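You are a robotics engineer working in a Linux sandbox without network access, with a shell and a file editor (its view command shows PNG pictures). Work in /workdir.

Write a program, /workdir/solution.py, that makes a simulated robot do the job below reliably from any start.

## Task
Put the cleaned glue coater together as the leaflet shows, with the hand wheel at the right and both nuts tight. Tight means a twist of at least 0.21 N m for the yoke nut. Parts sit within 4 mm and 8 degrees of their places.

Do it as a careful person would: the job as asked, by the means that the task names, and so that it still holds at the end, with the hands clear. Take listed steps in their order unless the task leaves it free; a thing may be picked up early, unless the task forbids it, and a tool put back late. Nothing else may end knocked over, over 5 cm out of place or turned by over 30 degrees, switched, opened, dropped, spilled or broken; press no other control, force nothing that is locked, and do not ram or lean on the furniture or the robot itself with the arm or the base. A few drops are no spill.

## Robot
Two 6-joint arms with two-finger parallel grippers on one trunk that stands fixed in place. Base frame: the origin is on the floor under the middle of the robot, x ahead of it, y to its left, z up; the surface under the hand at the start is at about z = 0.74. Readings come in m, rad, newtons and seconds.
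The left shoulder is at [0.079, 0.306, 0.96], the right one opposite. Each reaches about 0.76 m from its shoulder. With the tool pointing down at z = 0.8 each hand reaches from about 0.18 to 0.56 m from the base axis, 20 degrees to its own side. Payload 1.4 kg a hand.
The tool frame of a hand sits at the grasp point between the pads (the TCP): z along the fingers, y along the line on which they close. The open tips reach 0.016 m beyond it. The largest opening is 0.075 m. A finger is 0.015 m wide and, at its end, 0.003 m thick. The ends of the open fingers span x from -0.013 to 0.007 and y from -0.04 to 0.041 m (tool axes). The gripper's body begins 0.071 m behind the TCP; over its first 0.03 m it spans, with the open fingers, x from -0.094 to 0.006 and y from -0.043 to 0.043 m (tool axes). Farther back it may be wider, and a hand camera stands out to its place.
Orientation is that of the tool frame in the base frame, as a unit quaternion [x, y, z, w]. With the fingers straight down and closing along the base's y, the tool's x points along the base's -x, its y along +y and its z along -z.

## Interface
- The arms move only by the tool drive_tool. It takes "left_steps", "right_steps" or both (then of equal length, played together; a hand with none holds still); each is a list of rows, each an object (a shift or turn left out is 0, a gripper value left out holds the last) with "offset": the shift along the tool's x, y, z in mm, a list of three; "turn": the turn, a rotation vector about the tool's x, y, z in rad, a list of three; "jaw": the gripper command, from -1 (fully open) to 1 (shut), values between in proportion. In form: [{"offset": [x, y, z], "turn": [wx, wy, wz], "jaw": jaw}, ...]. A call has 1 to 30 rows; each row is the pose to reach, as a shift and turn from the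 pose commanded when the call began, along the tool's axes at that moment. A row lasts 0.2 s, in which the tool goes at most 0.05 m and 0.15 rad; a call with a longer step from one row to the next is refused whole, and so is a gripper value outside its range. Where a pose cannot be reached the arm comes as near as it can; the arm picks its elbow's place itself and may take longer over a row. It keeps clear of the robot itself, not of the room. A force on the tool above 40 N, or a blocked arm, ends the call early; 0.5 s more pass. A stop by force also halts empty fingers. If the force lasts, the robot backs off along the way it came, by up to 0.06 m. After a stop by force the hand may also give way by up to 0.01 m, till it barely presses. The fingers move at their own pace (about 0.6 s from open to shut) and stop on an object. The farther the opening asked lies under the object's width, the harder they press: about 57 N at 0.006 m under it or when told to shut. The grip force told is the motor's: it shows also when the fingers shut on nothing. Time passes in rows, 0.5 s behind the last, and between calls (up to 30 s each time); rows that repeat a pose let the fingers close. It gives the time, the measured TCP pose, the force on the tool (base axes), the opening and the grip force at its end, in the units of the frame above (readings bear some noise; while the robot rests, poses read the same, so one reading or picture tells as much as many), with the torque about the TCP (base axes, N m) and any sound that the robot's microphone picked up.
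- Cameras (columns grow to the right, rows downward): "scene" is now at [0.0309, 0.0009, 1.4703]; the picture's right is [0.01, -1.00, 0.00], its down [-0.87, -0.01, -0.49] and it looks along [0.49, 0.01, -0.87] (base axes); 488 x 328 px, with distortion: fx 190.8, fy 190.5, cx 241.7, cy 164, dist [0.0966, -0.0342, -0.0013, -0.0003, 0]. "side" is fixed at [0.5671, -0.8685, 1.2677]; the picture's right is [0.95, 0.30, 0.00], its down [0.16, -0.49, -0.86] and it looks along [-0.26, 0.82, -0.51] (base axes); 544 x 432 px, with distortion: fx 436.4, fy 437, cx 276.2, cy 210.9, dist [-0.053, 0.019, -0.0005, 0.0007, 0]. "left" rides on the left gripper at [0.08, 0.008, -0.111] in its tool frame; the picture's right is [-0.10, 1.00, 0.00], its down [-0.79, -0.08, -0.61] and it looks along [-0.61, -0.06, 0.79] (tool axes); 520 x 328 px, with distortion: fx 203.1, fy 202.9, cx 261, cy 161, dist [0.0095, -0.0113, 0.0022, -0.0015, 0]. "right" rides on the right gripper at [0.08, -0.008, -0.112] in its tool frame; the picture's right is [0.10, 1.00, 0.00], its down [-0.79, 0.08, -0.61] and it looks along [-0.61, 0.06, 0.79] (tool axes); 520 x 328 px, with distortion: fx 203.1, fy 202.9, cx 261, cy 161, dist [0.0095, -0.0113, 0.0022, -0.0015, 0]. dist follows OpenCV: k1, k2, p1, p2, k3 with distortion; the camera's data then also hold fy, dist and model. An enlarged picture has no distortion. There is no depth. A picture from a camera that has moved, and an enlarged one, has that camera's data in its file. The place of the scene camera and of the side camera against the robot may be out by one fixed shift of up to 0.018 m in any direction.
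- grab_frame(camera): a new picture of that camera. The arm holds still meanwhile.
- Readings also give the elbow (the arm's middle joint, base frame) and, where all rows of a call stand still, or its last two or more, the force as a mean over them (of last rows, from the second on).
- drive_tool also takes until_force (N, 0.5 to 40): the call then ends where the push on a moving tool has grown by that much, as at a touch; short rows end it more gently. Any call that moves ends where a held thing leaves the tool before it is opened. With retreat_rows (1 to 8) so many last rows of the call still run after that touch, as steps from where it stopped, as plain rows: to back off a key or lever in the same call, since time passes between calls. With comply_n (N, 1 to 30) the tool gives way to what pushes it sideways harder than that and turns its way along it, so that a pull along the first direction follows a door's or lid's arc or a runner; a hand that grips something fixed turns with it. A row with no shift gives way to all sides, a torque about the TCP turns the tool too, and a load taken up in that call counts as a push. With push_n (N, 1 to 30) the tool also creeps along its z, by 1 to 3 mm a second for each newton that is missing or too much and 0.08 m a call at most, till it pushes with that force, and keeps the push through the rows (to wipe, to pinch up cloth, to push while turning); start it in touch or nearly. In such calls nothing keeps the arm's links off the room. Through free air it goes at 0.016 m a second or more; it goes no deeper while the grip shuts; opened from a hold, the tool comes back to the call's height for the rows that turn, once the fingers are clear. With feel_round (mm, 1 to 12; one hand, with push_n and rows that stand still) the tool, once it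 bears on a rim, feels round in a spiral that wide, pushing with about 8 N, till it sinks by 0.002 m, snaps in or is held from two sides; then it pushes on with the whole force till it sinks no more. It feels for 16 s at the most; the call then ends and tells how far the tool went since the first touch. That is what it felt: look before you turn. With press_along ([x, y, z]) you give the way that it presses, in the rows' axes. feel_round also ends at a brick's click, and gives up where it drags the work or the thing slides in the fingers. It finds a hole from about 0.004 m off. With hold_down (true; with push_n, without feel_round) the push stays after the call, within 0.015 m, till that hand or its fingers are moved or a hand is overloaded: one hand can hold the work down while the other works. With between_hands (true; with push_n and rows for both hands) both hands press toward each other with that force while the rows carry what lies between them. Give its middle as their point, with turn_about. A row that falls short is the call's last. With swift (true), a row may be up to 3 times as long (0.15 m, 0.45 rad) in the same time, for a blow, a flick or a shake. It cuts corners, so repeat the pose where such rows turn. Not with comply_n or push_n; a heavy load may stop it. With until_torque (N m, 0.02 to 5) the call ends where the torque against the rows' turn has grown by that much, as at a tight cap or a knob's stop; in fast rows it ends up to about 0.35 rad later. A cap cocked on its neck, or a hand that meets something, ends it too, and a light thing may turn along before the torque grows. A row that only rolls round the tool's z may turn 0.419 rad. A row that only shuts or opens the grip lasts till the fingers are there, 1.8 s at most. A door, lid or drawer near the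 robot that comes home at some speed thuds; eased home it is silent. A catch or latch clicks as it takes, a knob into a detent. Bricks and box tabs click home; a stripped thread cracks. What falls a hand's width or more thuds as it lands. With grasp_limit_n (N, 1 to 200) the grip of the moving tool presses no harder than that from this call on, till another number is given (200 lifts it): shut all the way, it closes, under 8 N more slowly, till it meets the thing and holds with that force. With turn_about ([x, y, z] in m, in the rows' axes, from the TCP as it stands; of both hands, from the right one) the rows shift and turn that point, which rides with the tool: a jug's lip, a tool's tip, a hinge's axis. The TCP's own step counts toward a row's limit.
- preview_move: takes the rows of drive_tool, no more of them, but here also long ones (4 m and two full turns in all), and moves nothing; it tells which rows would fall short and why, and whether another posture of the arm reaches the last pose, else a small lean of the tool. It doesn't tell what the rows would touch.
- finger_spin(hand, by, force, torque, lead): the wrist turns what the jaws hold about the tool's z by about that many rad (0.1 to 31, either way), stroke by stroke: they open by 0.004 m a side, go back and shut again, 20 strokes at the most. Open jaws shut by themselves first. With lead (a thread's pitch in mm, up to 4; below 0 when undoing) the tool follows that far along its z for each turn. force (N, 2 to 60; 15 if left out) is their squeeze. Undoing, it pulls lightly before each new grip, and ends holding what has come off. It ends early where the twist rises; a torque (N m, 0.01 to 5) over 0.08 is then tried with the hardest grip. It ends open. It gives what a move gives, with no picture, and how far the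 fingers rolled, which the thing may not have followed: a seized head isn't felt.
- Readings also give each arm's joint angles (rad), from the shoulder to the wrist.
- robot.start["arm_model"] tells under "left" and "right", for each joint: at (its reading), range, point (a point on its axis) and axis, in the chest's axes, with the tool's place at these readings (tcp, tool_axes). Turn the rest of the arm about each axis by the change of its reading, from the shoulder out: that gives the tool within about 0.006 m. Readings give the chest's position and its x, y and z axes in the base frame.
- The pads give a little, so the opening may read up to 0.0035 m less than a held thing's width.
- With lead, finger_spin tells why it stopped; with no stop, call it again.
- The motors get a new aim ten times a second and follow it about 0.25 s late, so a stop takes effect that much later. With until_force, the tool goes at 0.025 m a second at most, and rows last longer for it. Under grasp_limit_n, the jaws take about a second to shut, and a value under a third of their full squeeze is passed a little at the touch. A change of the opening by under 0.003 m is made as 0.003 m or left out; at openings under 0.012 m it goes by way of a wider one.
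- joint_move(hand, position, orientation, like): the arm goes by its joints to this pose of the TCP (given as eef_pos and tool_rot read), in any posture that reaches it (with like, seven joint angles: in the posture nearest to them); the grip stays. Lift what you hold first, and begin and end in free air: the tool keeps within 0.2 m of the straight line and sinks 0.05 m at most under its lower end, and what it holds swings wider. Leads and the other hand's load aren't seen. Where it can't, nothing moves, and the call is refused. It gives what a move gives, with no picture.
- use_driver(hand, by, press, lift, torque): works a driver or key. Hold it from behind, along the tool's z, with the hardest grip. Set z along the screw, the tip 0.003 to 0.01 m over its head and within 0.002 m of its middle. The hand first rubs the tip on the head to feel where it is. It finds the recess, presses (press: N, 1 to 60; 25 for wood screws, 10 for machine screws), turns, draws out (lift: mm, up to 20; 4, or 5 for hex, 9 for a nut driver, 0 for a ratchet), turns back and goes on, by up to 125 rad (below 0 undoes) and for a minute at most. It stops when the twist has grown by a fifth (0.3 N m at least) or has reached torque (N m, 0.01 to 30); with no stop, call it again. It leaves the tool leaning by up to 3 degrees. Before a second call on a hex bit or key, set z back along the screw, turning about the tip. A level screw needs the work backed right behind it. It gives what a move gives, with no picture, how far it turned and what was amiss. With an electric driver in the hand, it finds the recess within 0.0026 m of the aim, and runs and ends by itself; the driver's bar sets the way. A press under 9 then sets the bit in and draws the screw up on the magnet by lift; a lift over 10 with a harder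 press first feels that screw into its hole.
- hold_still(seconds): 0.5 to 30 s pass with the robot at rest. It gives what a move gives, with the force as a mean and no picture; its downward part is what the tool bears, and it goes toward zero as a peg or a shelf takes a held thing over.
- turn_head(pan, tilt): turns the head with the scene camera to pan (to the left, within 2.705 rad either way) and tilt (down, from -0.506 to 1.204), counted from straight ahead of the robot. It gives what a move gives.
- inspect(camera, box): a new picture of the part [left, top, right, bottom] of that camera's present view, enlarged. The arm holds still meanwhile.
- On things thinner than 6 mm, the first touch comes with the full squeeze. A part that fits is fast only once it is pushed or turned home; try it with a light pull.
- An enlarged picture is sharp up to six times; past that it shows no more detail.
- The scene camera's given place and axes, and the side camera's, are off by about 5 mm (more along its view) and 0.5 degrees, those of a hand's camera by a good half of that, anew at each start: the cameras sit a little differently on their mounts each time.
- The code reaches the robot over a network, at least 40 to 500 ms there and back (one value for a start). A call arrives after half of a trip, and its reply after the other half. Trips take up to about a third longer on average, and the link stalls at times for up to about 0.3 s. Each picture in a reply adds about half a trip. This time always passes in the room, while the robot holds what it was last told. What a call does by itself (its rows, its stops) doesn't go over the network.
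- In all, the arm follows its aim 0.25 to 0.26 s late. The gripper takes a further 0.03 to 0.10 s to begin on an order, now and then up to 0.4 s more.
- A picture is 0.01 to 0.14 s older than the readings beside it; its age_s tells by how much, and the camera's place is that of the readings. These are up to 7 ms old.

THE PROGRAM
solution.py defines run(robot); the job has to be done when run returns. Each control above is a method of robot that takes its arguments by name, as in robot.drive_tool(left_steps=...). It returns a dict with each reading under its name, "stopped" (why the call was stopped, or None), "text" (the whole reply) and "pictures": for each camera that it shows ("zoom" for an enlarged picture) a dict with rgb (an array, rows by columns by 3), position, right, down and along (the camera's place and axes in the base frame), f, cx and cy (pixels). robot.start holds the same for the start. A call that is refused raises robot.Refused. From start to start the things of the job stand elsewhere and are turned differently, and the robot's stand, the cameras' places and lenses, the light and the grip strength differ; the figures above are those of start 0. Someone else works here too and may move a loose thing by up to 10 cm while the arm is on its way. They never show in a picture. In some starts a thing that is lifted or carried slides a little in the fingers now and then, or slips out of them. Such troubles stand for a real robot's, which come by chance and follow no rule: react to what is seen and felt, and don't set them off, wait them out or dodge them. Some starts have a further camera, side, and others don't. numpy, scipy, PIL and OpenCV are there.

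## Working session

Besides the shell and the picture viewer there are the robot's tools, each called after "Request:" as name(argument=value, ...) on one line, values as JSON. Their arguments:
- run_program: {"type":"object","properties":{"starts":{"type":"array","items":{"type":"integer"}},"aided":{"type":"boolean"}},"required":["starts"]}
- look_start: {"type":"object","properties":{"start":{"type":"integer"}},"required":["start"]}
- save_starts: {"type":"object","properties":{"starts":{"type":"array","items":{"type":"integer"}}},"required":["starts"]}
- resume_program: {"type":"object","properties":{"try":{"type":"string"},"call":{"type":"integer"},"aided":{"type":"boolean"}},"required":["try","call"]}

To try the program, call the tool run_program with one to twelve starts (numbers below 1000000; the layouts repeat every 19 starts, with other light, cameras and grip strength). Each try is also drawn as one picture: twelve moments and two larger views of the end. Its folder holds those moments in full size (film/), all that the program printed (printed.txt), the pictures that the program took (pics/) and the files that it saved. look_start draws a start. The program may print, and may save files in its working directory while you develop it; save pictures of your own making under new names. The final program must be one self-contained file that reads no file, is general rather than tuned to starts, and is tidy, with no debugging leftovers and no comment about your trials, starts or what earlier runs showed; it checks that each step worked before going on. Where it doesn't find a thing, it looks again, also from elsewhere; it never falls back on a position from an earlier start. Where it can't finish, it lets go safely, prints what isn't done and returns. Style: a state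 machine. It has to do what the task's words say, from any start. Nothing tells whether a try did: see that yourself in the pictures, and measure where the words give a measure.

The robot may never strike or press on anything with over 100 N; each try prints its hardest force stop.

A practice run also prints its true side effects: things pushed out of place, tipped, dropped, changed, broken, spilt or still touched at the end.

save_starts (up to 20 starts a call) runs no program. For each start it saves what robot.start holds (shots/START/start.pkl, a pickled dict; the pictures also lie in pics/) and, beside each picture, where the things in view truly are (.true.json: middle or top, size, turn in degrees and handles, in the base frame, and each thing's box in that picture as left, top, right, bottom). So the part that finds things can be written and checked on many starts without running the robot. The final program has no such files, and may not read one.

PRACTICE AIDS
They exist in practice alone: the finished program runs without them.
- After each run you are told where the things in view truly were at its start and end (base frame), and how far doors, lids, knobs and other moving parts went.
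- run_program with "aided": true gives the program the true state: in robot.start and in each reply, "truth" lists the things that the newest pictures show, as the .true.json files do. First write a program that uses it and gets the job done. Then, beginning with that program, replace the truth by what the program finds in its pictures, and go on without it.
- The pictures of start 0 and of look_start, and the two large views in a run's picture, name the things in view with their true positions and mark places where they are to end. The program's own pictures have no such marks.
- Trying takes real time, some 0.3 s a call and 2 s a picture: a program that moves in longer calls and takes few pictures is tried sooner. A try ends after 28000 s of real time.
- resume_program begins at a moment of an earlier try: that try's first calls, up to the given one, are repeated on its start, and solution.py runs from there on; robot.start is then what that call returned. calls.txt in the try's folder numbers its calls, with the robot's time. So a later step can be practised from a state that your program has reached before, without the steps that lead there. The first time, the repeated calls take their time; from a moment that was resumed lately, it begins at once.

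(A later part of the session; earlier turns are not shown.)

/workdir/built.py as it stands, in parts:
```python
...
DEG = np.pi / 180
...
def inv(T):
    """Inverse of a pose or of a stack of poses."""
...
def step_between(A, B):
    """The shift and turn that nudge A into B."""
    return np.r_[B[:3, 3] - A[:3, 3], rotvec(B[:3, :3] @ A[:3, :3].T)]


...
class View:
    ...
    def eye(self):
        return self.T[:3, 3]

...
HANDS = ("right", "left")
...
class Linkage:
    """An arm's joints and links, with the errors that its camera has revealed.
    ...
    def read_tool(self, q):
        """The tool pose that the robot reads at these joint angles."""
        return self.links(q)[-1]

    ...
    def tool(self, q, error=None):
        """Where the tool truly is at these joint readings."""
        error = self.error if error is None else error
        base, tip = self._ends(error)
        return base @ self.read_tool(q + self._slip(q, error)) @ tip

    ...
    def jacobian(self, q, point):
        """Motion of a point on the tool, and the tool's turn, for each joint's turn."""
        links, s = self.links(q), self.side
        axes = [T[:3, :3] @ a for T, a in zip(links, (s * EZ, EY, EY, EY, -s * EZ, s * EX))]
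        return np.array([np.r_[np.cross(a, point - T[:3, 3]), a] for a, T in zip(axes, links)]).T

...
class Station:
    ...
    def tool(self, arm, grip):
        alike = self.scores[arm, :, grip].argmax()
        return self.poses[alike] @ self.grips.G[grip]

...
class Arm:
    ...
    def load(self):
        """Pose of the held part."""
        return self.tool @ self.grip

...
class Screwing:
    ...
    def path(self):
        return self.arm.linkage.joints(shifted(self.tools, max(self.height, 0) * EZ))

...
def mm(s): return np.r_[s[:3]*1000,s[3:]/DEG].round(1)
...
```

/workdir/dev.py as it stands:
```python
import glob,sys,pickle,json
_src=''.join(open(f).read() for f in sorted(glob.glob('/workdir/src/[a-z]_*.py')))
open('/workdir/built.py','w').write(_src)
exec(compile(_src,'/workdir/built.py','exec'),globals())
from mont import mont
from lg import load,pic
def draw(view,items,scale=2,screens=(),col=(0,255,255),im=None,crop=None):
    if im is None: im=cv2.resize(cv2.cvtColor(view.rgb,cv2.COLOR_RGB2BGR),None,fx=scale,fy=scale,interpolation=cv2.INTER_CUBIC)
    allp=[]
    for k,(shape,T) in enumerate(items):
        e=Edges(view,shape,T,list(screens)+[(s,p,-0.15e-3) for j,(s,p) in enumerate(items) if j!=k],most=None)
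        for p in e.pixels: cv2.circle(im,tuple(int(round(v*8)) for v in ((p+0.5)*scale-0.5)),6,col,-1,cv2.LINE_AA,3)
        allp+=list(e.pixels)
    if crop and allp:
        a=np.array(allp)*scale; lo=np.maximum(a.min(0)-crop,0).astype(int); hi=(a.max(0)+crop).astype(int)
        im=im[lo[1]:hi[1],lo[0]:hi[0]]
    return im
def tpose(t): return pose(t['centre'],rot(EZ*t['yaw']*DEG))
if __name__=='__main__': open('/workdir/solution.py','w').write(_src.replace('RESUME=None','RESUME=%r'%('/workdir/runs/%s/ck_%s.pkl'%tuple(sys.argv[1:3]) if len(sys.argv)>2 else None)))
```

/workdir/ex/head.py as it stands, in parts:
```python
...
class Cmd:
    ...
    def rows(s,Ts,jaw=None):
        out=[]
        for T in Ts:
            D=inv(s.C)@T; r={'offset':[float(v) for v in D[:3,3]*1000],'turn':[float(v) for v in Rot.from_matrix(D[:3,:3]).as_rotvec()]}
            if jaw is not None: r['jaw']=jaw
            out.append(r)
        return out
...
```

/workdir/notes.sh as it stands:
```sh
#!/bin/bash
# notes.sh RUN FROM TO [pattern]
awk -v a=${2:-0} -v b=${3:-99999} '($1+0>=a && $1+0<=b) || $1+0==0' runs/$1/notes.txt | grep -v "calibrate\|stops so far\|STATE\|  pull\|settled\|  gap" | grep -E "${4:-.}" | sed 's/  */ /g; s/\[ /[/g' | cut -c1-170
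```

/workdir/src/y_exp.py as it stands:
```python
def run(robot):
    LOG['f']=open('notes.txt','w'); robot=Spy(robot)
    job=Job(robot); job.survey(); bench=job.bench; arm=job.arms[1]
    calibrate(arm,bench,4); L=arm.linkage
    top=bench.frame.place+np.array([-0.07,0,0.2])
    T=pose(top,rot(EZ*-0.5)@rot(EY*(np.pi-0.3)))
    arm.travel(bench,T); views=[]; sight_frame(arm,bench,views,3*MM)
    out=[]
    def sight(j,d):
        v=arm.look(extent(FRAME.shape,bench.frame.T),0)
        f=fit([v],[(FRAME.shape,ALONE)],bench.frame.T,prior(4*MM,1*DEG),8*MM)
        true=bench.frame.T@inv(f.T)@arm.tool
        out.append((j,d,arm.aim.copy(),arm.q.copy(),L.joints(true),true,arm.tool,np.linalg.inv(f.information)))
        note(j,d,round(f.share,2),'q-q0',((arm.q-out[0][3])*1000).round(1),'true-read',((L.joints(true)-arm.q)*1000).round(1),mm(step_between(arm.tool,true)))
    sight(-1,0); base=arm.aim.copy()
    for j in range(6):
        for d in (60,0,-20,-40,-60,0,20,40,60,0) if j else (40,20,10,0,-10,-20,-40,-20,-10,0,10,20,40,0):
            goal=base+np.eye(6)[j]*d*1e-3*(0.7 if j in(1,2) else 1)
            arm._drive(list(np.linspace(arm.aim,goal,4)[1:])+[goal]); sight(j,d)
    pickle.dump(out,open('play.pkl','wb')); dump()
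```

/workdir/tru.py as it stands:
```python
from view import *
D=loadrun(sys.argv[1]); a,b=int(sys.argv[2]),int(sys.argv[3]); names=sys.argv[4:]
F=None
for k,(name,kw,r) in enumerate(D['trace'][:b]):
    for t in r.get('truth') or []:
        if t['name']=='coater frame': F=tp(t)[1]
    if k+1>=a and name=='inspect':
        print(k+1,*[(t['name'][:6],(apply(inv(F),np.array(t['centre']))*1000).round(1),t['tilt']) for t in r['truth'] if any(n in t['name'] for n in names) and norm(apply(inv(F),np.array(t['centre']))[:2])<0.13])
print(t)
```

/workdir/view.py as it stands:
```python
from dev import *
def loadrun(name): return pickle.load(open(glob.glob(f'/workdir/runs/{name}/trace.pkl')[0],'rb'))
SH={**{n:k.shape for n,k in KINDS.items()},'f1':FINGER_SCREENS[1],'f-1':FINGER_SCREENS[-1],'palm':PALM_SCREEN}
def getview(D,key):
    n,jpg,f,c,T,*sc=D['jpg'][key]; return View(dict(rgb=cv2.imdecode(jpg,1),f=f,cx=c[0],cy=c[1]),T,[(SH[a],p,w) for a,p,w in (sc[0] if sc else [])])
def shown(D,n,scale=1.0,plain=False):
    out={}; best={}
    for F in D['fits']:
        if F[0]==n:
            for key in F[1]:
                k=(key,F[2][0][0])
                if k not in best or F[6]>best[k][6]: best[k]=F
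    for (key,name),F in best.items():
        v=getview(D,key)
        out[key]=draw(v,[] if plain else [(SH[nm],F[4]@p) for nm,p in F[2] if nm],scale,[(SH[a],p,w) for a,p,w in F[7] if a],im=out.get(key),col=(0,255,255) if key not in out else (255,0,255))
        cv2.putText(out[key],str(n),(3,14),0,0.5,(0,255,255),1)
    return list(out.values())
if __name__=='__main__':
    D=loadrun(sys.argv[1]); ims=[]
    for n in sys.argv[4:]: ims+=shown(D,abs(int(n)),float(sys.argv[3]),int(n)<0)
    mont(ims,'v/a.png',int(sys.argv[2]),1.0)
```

```bash
cd /workdir; ./notes.sh 027_start11 0 999 true-read | cut -d' ' -f2,3,5-
```

```text
-1 0 q-q0 [0. 0. 0. 0. 0. 0.] true-read [0.1 -1.1 2. -1.5 0.3 0.6] [-0.1 0. -0.1 -0. -0. 0. ]
0 40 q-q0 [30.4 1.9 -1.9 -0.6 -2.6 -7.1] true-read [-5.6 0.6 1.7 -2.9 -0. -0.3] [1.2 1.9 -0.6 -0. -0. 0.3]
0 20 q-q0 [21.9 2.7 -3.7 -3.3 -2.6 -7. ] true-read [0.3 0.2 2.6 -3.3 -0.4 -0.5] [0. -0.2 -0.7 -0. -0. -0.1]
0 10 q-q0 [12.5 2.2 -3.2 -3.8 -2.8 -6.5] true-read [-0.3 0.7 0.7 -1.4 -1.1 -0.6] [0.1 -0.1 -0.4 -0. 0. -0. ]
0 0 q-q0 [-0.6 3.1 -5.5 -2.9 -3.7 -7.6] true-read [0. -0.2 3. -2.9 -0.2 0.7] [-0.1 -0. -0.7 -0. 0. 0. ]
0 -10 q-q0 [-8.5 3.6 -5.6 -3.8 -3.9 -7.2] true-read [0.9 -0.1 2. -1.7 0.6 0.3] [-0.2 -0.2 -0.5 0. -0. -0. ]
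0 -20 q-q0 [-20.2 2.6 -5.2 -3.5 -5.7 -8.2] true-read [-0.3 1. 0.6 -1.3 -0.4 0.2] [0.2 -0. -0.5 -0. 0. 0. ]
0 -40 q-q0 [-40.3 3.9 -5.8 -4.3 -5.6 -8.1] true-read [1. 0.2 1.1 -1. 1. -1.4] [-0.1 -0.1 -0.4 0.1 -0. -0.1]
0 -20 q-q0 [-25.7 4.4 -7.8 -3. -4.3 -7.5] true-read [-5. -1.3 4. -3.4 -0.4 -0.9] [0.6 1.9 -0.5 -0. -0. 0.2]
0 -10 q-q0 [-16.2 4.4 -7.1 -4.1 -4.6 -8.1] true-read [-5.5 1.2 -1.3 1. -1.1 -0.2] [0.9 1.9 -0.1 -0. 0.1 0.3]
0 0 q-q0 [-10.3 4.1 -7. -4.7 -6.5 -8.1] true-read [-5.8 0.2 1.3 -1.4 0.5 -0.2] [1. 2.2 -0.4 0. -0. 0.3]
0 10 q-q0 [2. 4. -6.7 -4.6 -5.1 -7.7] true-read [-5.9 1.1 -1. 0.2 -1.6 -0.4] [1.1 1.9 -0.1 -0.1 0. 0.3]
0 20 q-q0 [11.1 5.1 -7.9 -4.7 -5. -8.4] true-read [-4.6 0.8 -0.4 -0.3 -0.9 -0.7] [0.9 1.5 -0.2 -0. 0. 0.2]
0 40 q-q0 [32.6 4.1 -8.4 -4.1 -5.5 -7.6] true-read [-4.8 2.8 -1.5 -0.1 -0.7 -1.3] [1.2 1.5 -0.6 0. 0.1 0.2]
0 0 q-q0 [3. 4.5 -6.9 -5.8 -4.9 -7.5] true-read [-0.3 1.1 -1.1 0. -2.1 -0.8] [0.2 -0.3 -0.1 -0.1 0. -0.1]
1 60 q-q0 [2.2 38.3 -9.5 -5.3 -5.3 -7.6] true-read [-0.6 -1.3 2.9 -2.8 -1.6 -0.3] [-0. 0. -0.2 -0.1 -0. -0. ]
1 0 q-q0 [1.3 35.7 -7.8 -6. -5.6 -8. ] true-read [-0.3 2.8 0.2 -1.6 -1.6 0.3] [0.2 -0.2 -1.1 -0.1 0.1 0. ]
1 -20 q-q0 [1.2 35.1 -9.5 -5.5 -5.1 -8.1] true-read [-0.5 2.9 0.4 -1.3 -2.3 0.1] [0. -0.2 -1.2 -0.1 0.2 -0. ]
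1 -40 q-q0 [1.3 17.8 -11.1 -5.1 -5.2 -7.6] true-read [-0.7 4.1 0.6 -1.7 -2. -0.7] [0.2 -0. -1.7 -0. 0.2 -0. ]
1 -60 q-q0 [0.5 1.4 -10.5 -5.7 -6. -7.9] true-read [-0.1 3.2 1.4 -2.8 -1. -0.3] [0.2 -0.2 -1.6 0. 0.1 -0. ]
1 0 q-q0 [0.6 3.8 -10.9 -5.7 -5.5 -7.9] true-read [-0.7 0.7 0.8 -1.5 -2.2 -1. ] [0.1 -0.1 -0.4 -0.1 0. -0. ]
1 20 q-q0 [0.1 11.7 -12.1 -6.5 -6.1 -8.1] true-read [-0.2 0.4 1.4 -1.8 -1. -0.2] [0. -0.1 -0.5 -0. 0. -0. ]
1 40 q-q0 [-0.2 21. -10.2 -8. -6.1 -7.8] true-read [-0.2 0.3 0.2 -1.4 -0.8 -0.6] [0.2 -0.1 -0.1 -0. -0. -0. ]
1 60 q-q0 [-0.1 35.9 -9.9 -8.3 -4.7 -8.4] true-read [-0.6 -0.2 1.5 -2.5 -2.6 -0. ] [0.1 -0.3 -0.3 -0.2 -0. -0. ]
1 0 q-q0 [-1.8 34.8 -12.6 -6.6 -6.4 -8.4] true-read [-0.2 1.7 2.7 -3.1 -0.8 0.2] [-0.1 -0. -1.3 -0. 0.1 0. ]
2 60 q-q0 [-1.3 35. 15.6 -6.9 -5.7 -8.3] true-read [0. -0.6 4.3 -3.9 -0.2 0.8] [-0.2 0. -0.9 -0. 0. 0. ]
2 0 q-q0 [-1.4 33.8 3.5 -7.6 -6.1 -7.8] true-read [0.1 3. 0.6 -1.2 0.2 -0.5] [0. 0. -1.3 0.1 0.1 -0. ]
2 -20 q-q0 [-2. 33.2 -15.1 -7.7 -6. -7.8] true-read [-0.3 2.4 2. -3. -1. -0.3] [0.1 -0. -1.4 -0. 0.1 -0. ]
2 -40 q-q0 [-0.8 32.3 -29.6 -8.5 -5.3 -7.9] true-read [-1.5 3.5 -0.2 -1.3 -1.8 -0.3] [0.4 0.2 -1.3 -0. 0.1 0. ]
2 -60 q-q0 [-1.2 33.9 -49.4 -7.4 -5.6 -7.9] true-read [-1.1 3.6 -0.8 -0.2 -1.4 -0.4] [0.3 0.1 -1.2 -0. 0.2 0. ]
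2 0 q-q0 [-1.2 32.5 -23.6 -7. -6. -7.7] true-read [-1.1 3.3 0.8 -2.9 -0.7 -0.3] [0.5 0.2 -1.4 -0. 0.1 0. ]
2 20 q-q0 [-1.1 32.3 -14. -8.8 -5. -8.4] true-read [-1.4 2.7 -0.4 -1. -2.1 0.1] [0.4 0.1 -0.9 -0.1 0.1 0.1]
2 40 q-q0 [-0.8 33.1 3.2 -8.3 -5. -8.2] true-read [-1. 0.1 4.1 -3.9 -1. 0.3] [-0.1 0.3 -1. -0. 0. 0.1]
2 60 q-q0 [-0.7 32.5 12.8 -7.7 -5.2 -8. ] true-read [-1.2 0. 3.1 -3.2 -0.7 0.7] [0.1 0.4 -0.8 -0. 0. 0.1]
2 0 q-q0 [-1.9 32. 1.1 -8.7 -6.2 -7.5] true-read [-0.6 1.8 1.8 -2.1 -0.5 -0.4] [0. 0.2 -1.1 0. 0.1 0. ]
3 60 q-q0 [-2.3 31.9 -2.3 42.4 -5.6 -8.5] true-read [1. -0.8 4.3 -3.4 0.9 0.4] [-0.4 -0.1 -0.8 0. -0. -0. ]
3 0 q-q0 [-2.3 31.4 -4. 3.1 -6.5 -7.8] true-read [-0.1 1.5 3.1 -2.9 0.3 -0.5] [-0.1 0.2 -1.4 0.1 0.1 -0. ]
3 -20 q-q0 [-2.4 32.1 -6.6 -12. -6.3 -8. ] true-read [-0.8 0.6 4.2 -3.5 -1.4 -0.1] [-0.2 0.2 -1.3 -0. 0.1 0. ]
3 -40 q-q0 [-2.4 30.8 -5.8 -38. -6.3 -7.7] true-read [-0.1 3.5 -0. -1.5 -0.3 -0.2] [0.2 -0.1 -1.3 0. 0.1 -0. ]
3 -60 q-q0 [-1.6 30.9 -6.1 -51.5 -6.5 -7. ] true-read [-1.5 2.7 1.2 -1.9 -1. -0.9] [0.3 0.4 -1.4 0. 0.1 0. ]
3 0 q-q0 [-1.8 30.6 -6.4 -18.6 -5.2 -8. ] true-read [-1.5 1.8 2. -3. -2. -0.1] [0.2 0.2 -1.2 -0.1 0.1 0. ]
3 20 q-q0 [-1.1 31.6 -9.3 -8.6 -5.3 -7.9] true-read [-2.4 0.3 5.1 -4.9 -2.2 -0.6] [0.1 0.7 -1.4 -0.1 0.1 0.1]
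3 40 q-q0 [-0.8 29.8 -7. 14.2 -5.4 -8.3] true-read [-1.9 2.1 1.5 -3.1 -0.7 -0.4] [0.6 0.5 -1.1 -0. 0. 0.1]
3 60 q-q0 [-1.7 29.9 -6.9 31. -6. -8.4] true-read [-0.8 -0.7 3.6 -2.9 0.1 -0. ] [-0.1 0.4 -0.7 0. -0. 0. ]
3 0 q-q0 [-1.6 29.5 -7.5 11.2 -5.8 -8.5] true-read [-1.6 2. 0.8 -1.1 -0.9 -0. ] [0.2 0.5 -0.9 -0. 0.1 0.1]
4 60 q-q0 [-0.7 29.5 -8.5 1.1 40.3 -7.3] true-read [-1.5 0.6 3.8 -4. -2.3 -1.6] [0.1 0.3 -1.2 -0.1 0.1 -0. ]
4 0 q-q0 [-2.4 29.3 -8.9 1.2 -3.6 -8.2] true-read [-0.5 1.2 3.1 -3.5 0.4 -0.3] [0.1 0.3 -1.2 0. 0. 0. ]
4 -20 q-q0 [-2.5 28.3 -8.1 0.6 -20.4 -8.4] true-read [-1.1 2.3 2.1 -3. -0. -0.2] [0.3 0.4 -1.4 0. 0.1 0.1]
4 -40 q-q0 [-1.2 29.3 -9.6 0.9 -35.8 -8.1] true-read [-3.1 1.8 2.3 -2.7 -0.8 -0.5] [0.5 1.1 -1.2 -0. 0.1 0.1]
4 -60 q-q0 [-1.4 28.6 -9.9 1.5 -54.5 -8.2] true-read [-2. 2. 2.1 -2.8 0.6 -1.2] [0.5 0.9 -1.3 0.1 0. 0.1]
4 0 q-q0 [-1.9 28.9 -9.9 -1.1 -19.8 -8.2] true-read [-1.5 2. 1.5 -1.9 -3.6 -0.4] [0. 0.1 -1.2 -0.1 0.2 0. ]
4 20 q-q0 [-2.2 28. -9.8 -0.9 -0.7 -8. ] true-read [-1.5 1.7 2.1 -2.5 -3.4 -0.1] [0. 0.1 -1.2 -0.1 0.1 0. ]
4 40 q-q0 [-2.5 28.3 -11.1 -0.7 18.1 -8.3] true-read [-0.9 1.1 3.4 -3.2 -3.2 -0.3] [-0.2 -0.1 -1.3 -0.1 0.1 -0. ]
4 60 q-q0 [-3. 27.5 -10.2 -1.3 37.3 -8.4] true-read [-0. 1.7 2.2 -2.4 -2.8 -0.6] [-0.2 -0.4 -1.2 -0.1 0.1 -0.1]
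4 0 q-q0 [-2.1 27.7 -10.4 -1.5 3.6 -8.7] true-read [-2.2 1.5 2. -2. -0.3 0.5] [0.3 0.8 -1.1 0. 0.1 0.1]
5 60 q-q0 [-3.4 27.1 -10.3 -1.3 -3.4 35.8] true-read [-0.1 2.4 1.6 -2.6 0.6 -1.5] [0.2 0.1 -1.3 0.1 0. -0.1]
5 0 q-q0 [-2.6 27. -10. -2. -3.5 -3. ] true-read [-1.6 2.2 0.9 -1.6 -0.2 0.4] [0.3 0.5 -1. 0. 0.1 0.1]
5 -20 q-q0 [-2. 27.1 -10.4 -2. -2.5 -19.2] true-read [-1.9 0.7 2.7 -2.7 -0.3 0.5] [0.2 0.7 -0.9 -0. 0. 0.1]
5 -40 q-q0 [-2.7 27.4 -11.4 -1.7 -2.8 -38.1] true-read [-1.7 1.6 2. -2.4 -0.9 1. ] [0.2 0.5 -1.1 -0. 0.1 0.1]
5 -60 q-q0 [-1.4 26.9 -11.1 -2.5 -2.6 -59.6] true-read [-2.1 2.8 -1.3 1.1 0.5 0.4] [0.4 0.9 -0.8 0.1 0.1 0.1]
5 0 q-q0 [-2.4 27.4 -11.9 -1.8 -3.1 -24.1] true-read [-1.5 0.7 3.1 -3.3 0.3 -1.6] [0.3 0.7 -1. 0. 0. 0. ]
5 20 q-q0 [-1.7 26. -9.7 -3.5 -2.8 -0.9] true-read [-2.2 2.4 0.1 -1.5 -0.2 -1.5] [0.6 0.7 -0.9 0. 0. 0. ]
5 40 q-q0 [-1.4 26.3 -11.1 -2.7 -2.8 19.5] true-read [-2.6 0.8 2.5 -2.9 -0.8 -1.9] [0.4 0.9 -0.9 -0. 0. 0. ]
5 60 q-q0 [-1.9 26.9 -13.4 -1.4 -3. 38.3] true-read [-2.6 0.7 3.7 -3.8 -1.4 -1.9] [0.3 0.9 -1.2 -0. 0.1 0. ]
5 0 q-q0 [-2.9 26.1 -12.1 -4.6 -3.4 -2.4] true-read [-1.1 2.4 0.7 -1.9 -0. 0.6] [0.4 0.3 -1.1 0. 0.1 0.1]
```

```bash
cd /workdir; rm src/y_exp.py; OMP_NUM_THREADS=1 python3 - <<'E'
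from view import *
from scipy.optimize import least_squares
for run in ('027_start11','027_start18'):
    o=pickle.load(open(f'runs/{run}/play.pkl','rb')); L=Linkage('left')
    Q=np.array([r[3] for r in o]); E=np.array([step_between(r[6],r[5]) for r in o])
    Js=[L.jacobian(r[3],L.read_tool(r[3])[:3,3]) for r in o]
    W=np.r_[[1/0.15e-3]*3,[1/0.04/DEG]*3]
    def model(p,width=1.0):
        b=p[:6]*1e-3; s=np.clip(p[12:18],-1,1); out=[]
        for k in range(len(Q)):
            if k: s=np.clip(s+(Q[k]-Q[k-1])/np.maximum(width*np.abs(b),1e-4),-1,1)
            out.append(p[6:12]/W-Js[k]@(b*s))
        return np.array(out)
    for width in (0.5,1,2,3):
        r=least_squares(lambda p:np.r_[((E-model(p,width))*W).ravel(),0.1*p[12:]],np.r_[[2]*6,np.zeros(12)])
        print(run,width,'b',r.x[:6].round(2),'res',mm((E-model(r.x,width)).std(0)*10)/10,'raw',mm(E.std(0)*10)/10,round(r.cost))
E
```

```text
027_start11 0.5 b [2.82 1.26 0.39 0.03 1.18 1.36] res [0.18 0.21 0.3  0.04 0.05 0.04] raw [0.34 0.61 0.42 0.06 0.06 0.09] 360
027_start11 1 b [2.5  1.12 0.42 0.09 1.35 0.88] res [0.17 0.18 0.23 0.03 0.04 0.04] raw [0.34 0.61 0.42 0.06 0.06 0.09] 246
027_start11 2 b [2.24 0.9  0.38 0.04 1.22 0.7 ] res [0.18 0.24 0.24 0.04 0.04 0.04] raw [0.34 0.61 0.42 0.06 0.06 0.09] 317
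027_start11 3 b [2.13 0.77 0.28 0.03 1.19 0.63] res [0.2  0.28 0.26 0.04 0.04 0.05] raw [0.34 0.61 0.42 0.06 0.06 0.09] 392
027_start18 0.5 b [ 3.11  0.24 -0.16 -0.1   1.73  0.73] res [0.3  0.32 0.53 0.04 0.06 0.06] raw [0.54 0.73 0.55 0.05 0.07 0.11] 884
027_start18 1 b [ 2.74  0.23 -0.08 -0.07  1.57  0.49] res [0.26 0.27 0.53 0.03 0.06 0.05] raw [0.54 0.73 0.55 0.05 0.07 0.11] 770
027_start18 2 b [ 2.55  0.67 -0.27 -0.12  1.59  0.41] res [0.27 0.32 0.52 0.04 0.06 0.05] raw [0.54 0.73 0.55 0.05 0.07 0.11] 798
027_start18 3 b [ 2.5   0.9  -0.3  -0.17  2.07  0.29] res [0.26 0.3  0.49 0.05 0.07 0.05] raw [0.54 0.73 0.55 0.05 0.07 0.11] 760
```

```bash
cd /workdir; OMP_NUM_THREADS=1 python3 - <<'E'
from view import *
import re
B=np.array([2.6,1,.6,.5,1.45,.8])*1e-3
def upd(s,q0,path,q):
    around=np.vstack([q0,path,path[-1]]); moving=np.ptp(around,axis=0)>2e-3
    way,since=np.zeros(6),q0.copy(); rev=np.zeros(6,bool)
    for k in range(len(path)):
        ahead=around[k+2]-around[k]; new=np.where(moving&(np.abs(ahead)>3e-4),np.sign(ahead),way)
        ch=(new!=way)&(way!=0)
        s=np.where(ch,np.clip(s+(around[k]-since)/B,-1,1),s); since=np.where(ch,around[k],since); way=new
    return np.clip(s+(q-since)/B,-1,1)
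for st in (11,18,4,21,27):
    D=loadrun(f'025_start{st}'); ev=[]
    F={f[0]:f for f in D['fits'] if f[2][0][0]=='coater frame' and f[5]>0.55}
    S={h:np.zeros(6) for h in HANDS}; fol=D['follow']; i=0; last={}; rows={h:[] for h in HANDS}; Q={}
    for n in sorted(F):
        hand=None
        while i<len(fol) and fol[i][0]<n:
            f=fol[i]; S[f[1]]=upd(S[f[1]],f[2],f[3],f[5]); Q[f[1]]=f[5]; i+=1
        if not i or n<90: continue
        hand=fol[i-1][1]; f=F[n]; q=Q[hand]; L=Linkage(hand); tool=L.read_tool(q)
        e=step_between(tool,f[3]@inv(f[4])@tool)
        if hand in last and np.abs(q-last[hand][0]).max()<0.08 and n-last[hand][2]<12:
            rows[hand].append((e,-L.jacobian(q,tool[:3,3])*(S[hand]-last[hand][1])))
        last[hand]=(q,S[hand].copy(),n)
    W=np.r_[[1/0.3e-3]*3,[1/0.1/DEG]*3]
    for h in HANDS:
        if len(rows[h])<6: continue
        E=np.array([r[0] for r in rows[h]]); A=np.array([r[1] for r in rows[h]])
        b=np.linalg.solve(np.einsum('nij,i,nik->jk',A,W**2,A)+np.eye(6)/1e-6,np.einsum('nij,i,ni->j',A,W**2,E)+B/1e-6)
        print(st,h,len(E),'b',(b*1000).round(1),'raw',mm(np.sqrt((E**2).mean(0))),'fit',mm(np.sqrt(((E-A@b)**2).mean(0))),'nominal',mm(np.sqrt(((E-A@B)**2).mean(0))))
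    del D
E
```

```text
11 right 10 b [1.5 1.2 0.4 0.  0.7 0.2] raw [0.8 0.7 0.9 0.1 0.1 0.1] fit [0.6 0.6 0.6 0.1 0.  0.1] nominal [0.6 0.8 0.6 0.1 0.1 0.1]
11 left 38 b [0.9 0.4 0.1 0.2 0.4 0.5] raw [0.4 0.5 0.5 0.1 0.1 0.1] fit [0.4 0.5 0.5 0.1 0.1 0.1] nominal [0.5 0.6 0.5 0.1 0.1 0.2]
18 right 14 b [ 0.9  0.7  0.  -0.2 -0.   0.1] raw [0.7 0.7 0.9 0.1 0.1 0.1] fit [0.6 0.5 0.8 0.2 0.1 0.1] nominal [1.1 0.6 0.9 0.2 0.1 0.2]
18 left 9 b [0.6 0.6 0.7 0.3 0.4 0.7] raw [0.6 0.4 0.7 0.1 0.1 0.1] fit [0.5 0.5 0.5 0.1 0.1 0.1] nominal [0.6 0.8 0.5 0.1 0.1 0.1]
4 right 19 b [1.4 0.7 0.3 0.2 0.4 0.6] raw [0.7 0.7 0.6 0.1 0.1 0.1] fit [0.4 0.7 0.4 0.1 0.1 0.1] nominal [0.5 0.9 0.5 0.1 0.1 0.1]
4 left 16 b [2.  1.4 0.3 0.5 0.6 0.3] raw [0.5 0.7 0.6 0.1 0.1 0.1] fit [0.3 0.5 0.4 0.1 0.1 0.1] nominal [0.4 0.5 0.4 0.1 0.1 0.1]
21 right 6 b [ 0.5  0.5  0.6  0.5  0.7 -0.1] raw [0.4 0.7 0.5 0.1 0.1 0.2] fit [0.5 0.7 0.5 0.1 0.  0.2] nominal [1.1 0.8 0.5 0.1 0.1 0.2]
21 left 9 b [1.8 0.7 0.2 0.4 0.9 0.6] raw [0.7 0.6 0.7 0.1 0.1 0.1] fit [0.5 0.6 0.6 0.1 0.1 0.1] nominal [0.5 0.6 0.6 0.1 0.1 0.1]
27 right 27 b [1.9 1.1 0.7 1.1 0.6 0.3] raw [0.8 0.9 1.  0.1 0.1 0.2] fit [0.6 0.7 0.6 0.1 0.1 0.2] nominal [0.7 0.6 0.7 0.1 0.1 0.2]
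```

```bash
cd /workdir; grep -l "feel_round" runs/*/calls.txt ex/* 2>/dev/null | head; ./notes.sh 025_start18 1112 1282 | grep -v "frame 0\|grip 0" | head -36; for s in 11 18 4 21 27; do echo -n "$s: "; awk '/PLAN/{if(n)printf "%s:%d ",k,n; k=substr($3,1,3); n=0} /  peck|  catch/{n++} END{printf "%s:%d\n",k,n}' runs/025_start$s/notes.txt; done
```

```text
1112 TRUE spring sleeve [78. 1. 111.] -88.0 0
1112 TRUE spring sleeve [-78. 0. 111.] 63.0 0
1112 PLAN yoke 1 left 28.4 -3.03 8.18 8.34
1115 take yoke 0.94 [5.6 -1.4 7.1 0.2 -1.3 0. ]
1115 PLAN yoke 1 left 28.4 -3.03 22.99 22.05
1117 take yoke 0.84 [-3.7 0.1 -1. 0.1 0.1 0.2]
1133 peck [0. 0.] [0.299 0.403 3.519] [0.146 1.55 -0.804]
1139 peck [-0.258 -0.236] [0.297 0.615 4.656] [-2.472 0.65 -0.847]
1144 peck [0.061 0.697] [-0.425 1.122 3.292] [-1.592 3.003 -1.499]
1148 peck [0.639 -0.833] [0.306 -0.185 3.271] [-2.1 1.207 -0.646]
1157 catch [1.5 1.5] [0. 0.] [-1.79 -1.95 -1.662]
1163 peck [1.181 0.751] [-0.891 -1.833 1.002] [-1.267 1.4 -1.749]
1170 peck [-0.364 -1.352] [-0.628 -1.313 3.005] [-0.87 0.638 -1.462]
1176 peck [-0.645 1.243] [-1.289 -0.691 1.672] [-1.355 2.065 -1.704]
1183 peck [1.315 -0.481] [1.371 0.113 3.311] [0.837 0.771 -1.717]
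1189 catch [-1.5 -1.5] [-0. -0.] [0.03 3.614 -1.88 ]
1197 peck [0.594 1.268] [0.236 1.989 4.474] [0.687 2.6 -0.997]
1200 peck [0.418 -1.336] [0.631 -1.304 3.915] [0.381 -0.707 -1.158]
1207 peck [-1.211 0.703] [-0.804 0.747 3.088] [-0.114 1.91 -1.406]
1212 peck [1.367 0.3 ] [1.676 0.109 3.162] [-0.011 2.272 -1.005]
1221 catch [1.5 -1.5] [-0. 0.] [-0.604 1.922 -1.599]
1227 peck [-0.179 1.388] [0.486 1.081 3.711] [-1.936 0.669 -1.248]
1232 peck [1.07 -0.903] [0.782 -1.216 3.44 ] [-0.566 0.677 -0.551]
1238 peck [-1.399 -0.057] [-0.692 0.082 4.214] [-3.105 0.887 -1.178]
1243 peck [0.993 0.987] [0.419 0.379 3.337] [-1.177 3.021 1.515]
1250 catch [-1.5 1.5] [0. -0.] [0.135 2.548 -0.667]
1257 peck [-0.896 1.076] [-1.453 1.286 3.574] [-0.939 2.226 0.828]
1263 peck [1.387 -0.188] [1.846 1.33 4.771] [0.735 1.863 1.59 ]
1271 peck [-1.15 -0.799] [-1.314 -0.468 4.476] [-1.493 1.184 0.505]
1277 peck [0.308 1.366] [-0.2 1.489 4.327] [-0.552 3.731 0.453]
1278 TROUBLE the yoke does not go in
1281 TROUBLE there is no place to set the yoke down
11: tro:1 low:1 low:1 ste:2 mid:2 mid:1 rub:2 upp:2 upp:2 sle:24 sle:5 sle:20 yok:1 nut:1 nut:2 fee:2
18: tro:2 low:1 low:1 low:12 low:6 ste:1 mid:1 mid:1 rub:2 upp:2 upp:6 sle:1 sle:24 sle:1 yok:24
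4: tro:1 low:2 low:2 ste:1 mid:1 mid:1 rub:1 upp:2 upp:1 sle:5 sle:1 yok:1 nut:14 nut:7 fee:1
21: tro:1 low:1 low:1 ste:3 mid:1 mid:2 rub:3 upp:2 upp:1 sle:2 sle:0
27: tro:1 low:4 low:1 ste:3 mid:2 mid:1 rub:2 upp:1 upp:1 sle:1 sle:1 yok:5 nut:21 nut:7
```

```bash
cd /workdir; ./notes.sh 025_start18 1117 1145; sed -i "s/,t\['tilt'\]) for t in r/,(t['yaw']-round(yaw_of(F)\/DEG)+90)%180-90,t['tilt']) for t in r/" tru.py; OMP_NUM_THREADS=1 python3 tru.py 025_start18 1120 1280 yoke | sed 's/array//g' | uniq -f1 | head -16; OMP_NUM_THREADS=1 python3 view.py 025_start18 2 1.3 1128 1141 1142 1160
```

```text
1117 take yoke 0.84 [-3.7 0.1 -1. 0.1 0.1 0.2]
1124 grip 0.79 723.42 [0.3 0.1 2.8 0.3 -0.7 0.1]
1126 grip 0.78 703.84 [-0.1 -0.1 0.3 0.1 0.1 0.1]
1127 frame 0.76 [0.2 1.4 -1.4 -0. 0.3 0.2]
1129 grip 0.77 706.62 [-0.1 -0. 0.1 0.1 0.2 0. ]
1130 frame 0.76 [0.7 -0.4 0.4 0. 0.1 0. ]
1133 peck [0. 0.] [0.299 0.403 3.519] [0.146 1.55 -0.804]
1139 peck [-0.258 -0.236] [0.297 0.615 4.656] [-2.472 0.65 -0.847]
1141 grip 0.76 710.15 [0. -0.1 0.1 0.3 -1.2 0.1]
1142 frame 0.76 [-0.1 0.1 0.3 -0. 0.1 -0. ]
1144 peck [0.061 0.697] [-0.425 1.122 3.292] [-1.592 3.003 -1.499]
1124
1126 ('yoke', ([  4.6,   0. , 164. ]), 0.0, 1)
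1129 ('yoke', ([ -0.8,   2.3, 160. ]), 0.0, 1)
1141 ('yoke', ([ -2.1,   4.1, 161. ]), 0.0, 2)
1150 ('yoke', ([ -2.1,   4.1, 159. ]), 0.0, 2)
1165 ('yoke', ([ -1.1,   4.3, 161. ]), 0.0, 2)
1166 ('yoke', ([ -1.1,   4.3, 162. ]), 0.0, 2)
1178 ('yoke', ([ -0.2,   5.4, 160. ]), 0.0, 2)
1191 ('yoke', ([  0.5,   7.5, 161. ]), 0.0, 2)
1202 ('yoke', ([ -0.7,   1.3, 160. ]), 0.0, 2)
1214 ('yoke', ([ -0.1,   4.4, 158. ]), -1.0, 2)
1229 ('yoke', ([ -2.8,   2. , 158. ]), -1.0, 2)
1240 ('yoke', ([ -3.9,   2.9, 156. ]), -1.0, 3)
1252 ('yoke', ([ -0.4,   6.4, 160. ]), 0.0, 1)
1265 ('yoke', ([ -0.1,   4.4, 159. ]), 0.0, 1)
{'name': 'yoke nut', 'centre': [0.611, -0.356, 0.757], 'size': [0.03, 0.03, 0.016], 'yaw': -125.0, 'tilt': 0, 'foot_top_z': [0.749, 0.765]}
```

View /workdir/v/a.png

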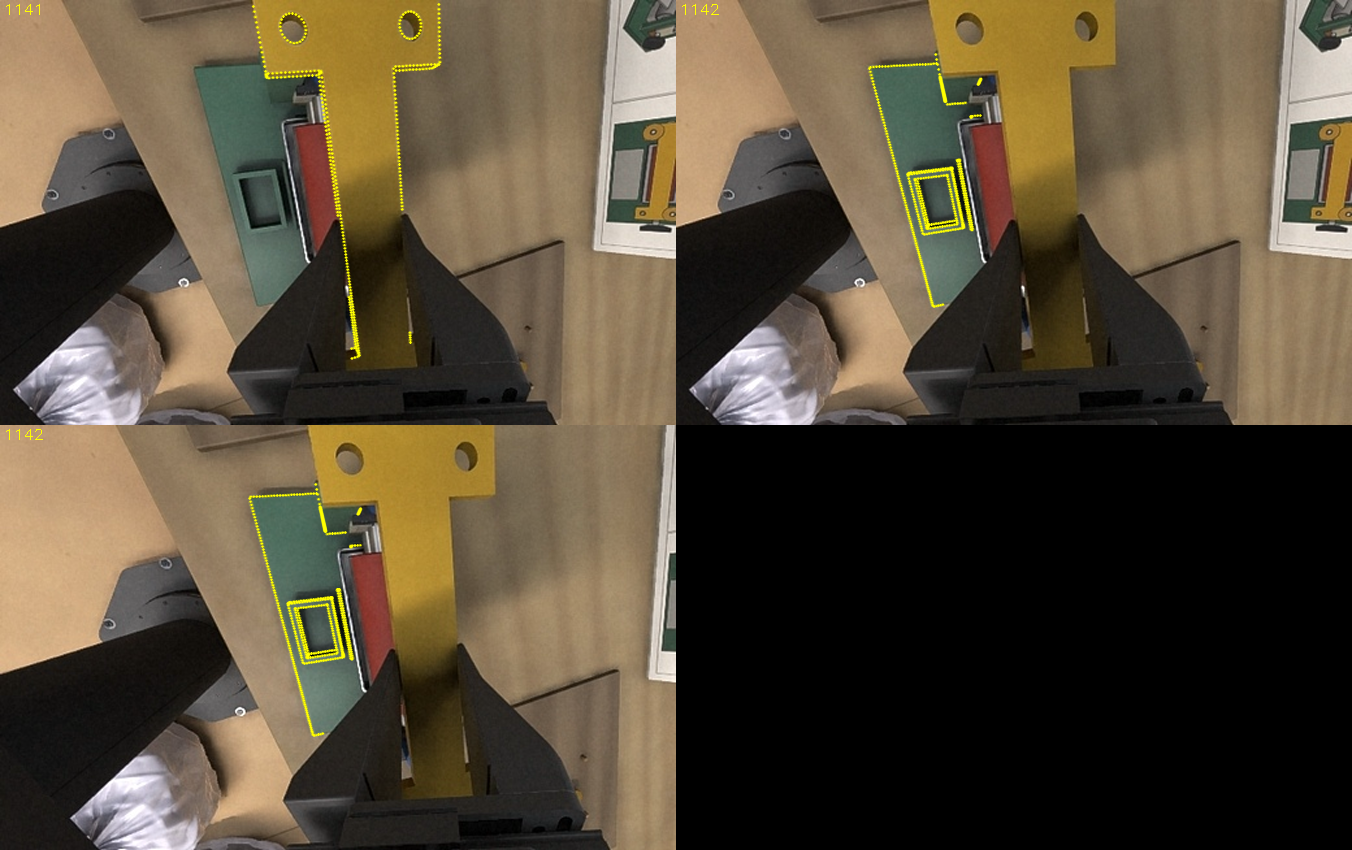

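```bash
cd /workdir; ./notes.sh 025_start4 576 692 "peck|catch|depth"; OMP_NUM_THREADS=1 python3 tru.py 025_start4 585 690 nut | sed "s/array//g; s/'yoke n', //g" | uniq -f1 | head -20;  ./notes.sh 025_start27 640 808 "peck|catch|depth"; OMP_NUM_THREADS=1 python3 tru.py 025_start27 650 806 nut | sed "s/array//g; s/'yoke n', //g" | uniq -f1 | head -30
```

```text
597 peck [0. 0.] [0.406 -0.924 6.506] [-0.067 -2.623 -1.009]
603 peck [-0.258 -0.236] [-1.217 0.923 1.374] [-0.426 -0.935 -2.25 ]
611 peck [0.061 0.697] [-0.287 -0.167 2.236] [0.126 -1.2 -1.588]
615 peck [0.639 -0.833] [1.223 -0.96 3.223] [0.345 -1.673 -0.938]
622 peck [-1.379 0.244] [-1.176 0.475 3.616] [0.054 -2.433 -1.236]
628 peck [1.181 0.751] [0.595 0.684 2.634] [0.886 -1.344 -0.824]
636 catch [2. 2.] [-8. 8.] [-0.388 -3.717 -1.598]
640 peck [-0.645 1.243] [-0.993 1.312 3.558] [0.704 -1. -1.382]
648 peck [1.315 -0.481] [1.653 0.438 1.691] [2.087 -2.486 -2.014]
654 peck [-1.294 -0.534] [0.022 0.226 0.956] [-1.263 -2.35 -1.027]
660 peck [0.594 1.268] [0.733 1.307 3.501] [1.775 -1.197 -1.16 ]
664 peck [0.418 -1.336] [0.402 -1.841 4.003] [1.524 -2.664 -0.499]
671 peck [-1.211 0.703] [-0.693 1.054 3.46 ] [0.397 -0.885 -2.322]
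679 catch [-2. -2.] [8. -8.] [-2.237 2.243 -10.268]
682 depth [-0.57 0.56 -10.201] [-0.3 0.1 -0.9]
586
588 (([ 81.8,  21.1, 170. ]), 7.0, 1)
591 (([ 80.1,  22.3, 164. ]), 8.0, 1)
592 (([ 80.9,  21.7, 165. ]), 8.0, 1)
605 (([ 82. ,  19.8, 165. ]), 9.0, 1)
606 (([ 82. ,  19.8, 164. ]), 9.0, 1)
617 (([ 82. ,  19.8, 165. ]), 10.0, 1)
630 (([ 82. ,  19.8, 162. ]), 10.0, 1)
642 (([ 82.6,  20.6, 162. ]), 12.0, 1)
643 (([ 82.6,  20.6, 162. ]), 12.0, 0)
656 (([ 83.7,  18.6, 165. ]), 12.0, 1)
666 (([ 84.8,  16.7, 163. ]), 14.0, 0)
681 (([ 78.7,  22. , 147. ]), 18.0, 0)
{'name': 'bearing board', 'centre': [0.461, -0.194, 0.748], 'size': [0.31, 0.335, 0.017], 'yaw': -92.0, 'tilt': 0, 'foot_top_z': [0.74, 0.757]}
661 peck [0. 0.] [-0.227 0.043 3.571] [-0.708 -5.015 -2.613]
664 depth [-0.447 -5.018 1.13 ] [1. -1.2 -0.1]
670 peck [-0.258 -0.236] [-0.778 0.817 3.121] [0.517 -6.267 -1.151]
678 peck [0.061 0.697] [-0.12 -0.515 3.883] [-0.285 -5.865 -0.54 ]
681 peck [0.639 -0.833] [1.174 -0.762 3.889] [-0.152 -6.23 -1.344]
689 peck [-1.379 0.244] [-1.427 -0.083 4.103] [-2.94 -5.928 -0.398]
694 peck [1.181 0.751] [0.703 0.925 3.011] [-0.597 -6.032 -0.305]
703 catch [2. 2.] [-8. 8.] [-4.089 -8.35 -0.672]
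706 peck [-0.645 1.243] [-0.231 1.366 3.66 ] [-2.048 -3.284 -0.642]
714 peck [1.315 -0.481] [1.93 -0.831 4.422] [0.273 -6.458 -0.439]
718 peck [-1.294 -0.534] [-1.154 -0.792 3.763] [-0.491 -8.305 -0.208]
726 peck [0.594 1.268] [-0.586 2.193 1.5 ] [0.704 -3.938 -0.825]
732 peck [0.418 -1.336] [1.094 -1.349 3.066] [-0.835 -7.146 -0.743]
739 peck [-1.211 0.703] [-1.17 1.174 3.226] [-1.508 -3.142 -0.576]
747 catch [-2. -2.] [8. -8.] [-2.928 -6.395 -0.727]
753 peck [-0.806 -1.145] [-0.775 -1.073 3.308] [-2.801 -6.699 -0.971]
759 peck [-0.179 1.388] [0.252 1.005 3.251] [-1.078 -4.631 -0.177]
767 peck [1.07 -0.903] [0.232 0.591 2.434] [0.035 -7.585 -1.052]
773 peck [-1.399 -0.057] [-1.863 -1.337 3.763] [-2.372 -4.058 -0.992]
778 peck [0.993 0.987] [1.401 1.197 3.677] [-0.397 -2.245 -1.105]
784 peck [-0.066 -1.398] [-0.417 -2.136 3.392] [-0.305 -7.987 -0.921]
794 catch [2. -2.] [8. 8.] [-2.619 1.443 -8.78 ]
797 depth [-0.661 3.644 -8.772] [-0.6 -0. -0.5]
650
653 (([ 73.3,  18.9, 173. ]), 30.0, 0)
656 (([ 76.9,  20.8, 166. ]), 31.0, 1)
663 (([ 78.4,  13.7, 157. ]), 32.0, 2)
672 (([ 78.4,  13.7, 161. ]), 32.0, 1)
683 (([ 79.3,  11.9, 163. ]), 32.0, 1)
696 (([ 77.9,  14.6, 162. ]), 32.0, 1)
708 (([ 80.1,  16.9, 164. ]), 33.0, 1)
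720 (([ 77.1,  11.9, 163. ]), 33.0, 1)
734 (([ 78.9,  12.8, 163. ]), 34.0, 1)
749 (([ 74.8,  14. , 163. ]), 34.0, 1)
761 (([ 78.3,  15.9, 162. ]), 35.0, 1)
786 (([ 77. ,  14.1, 163. ]), 35.0, 1)
787 (([ 77.5,  13.2, 163. ]), 35.0, 1)
796 (([ 77.3,  22.2, 147. ]), 36.0, 0)
{'name': 'yoke nut', 'centre': [0.768, -0.301, 0.748], 'size': [0.03, 0.03, 0.016], 'yaw': -73.0, 'tilt': 0, 'foot_top_z': [0.74, 0.756]}
```

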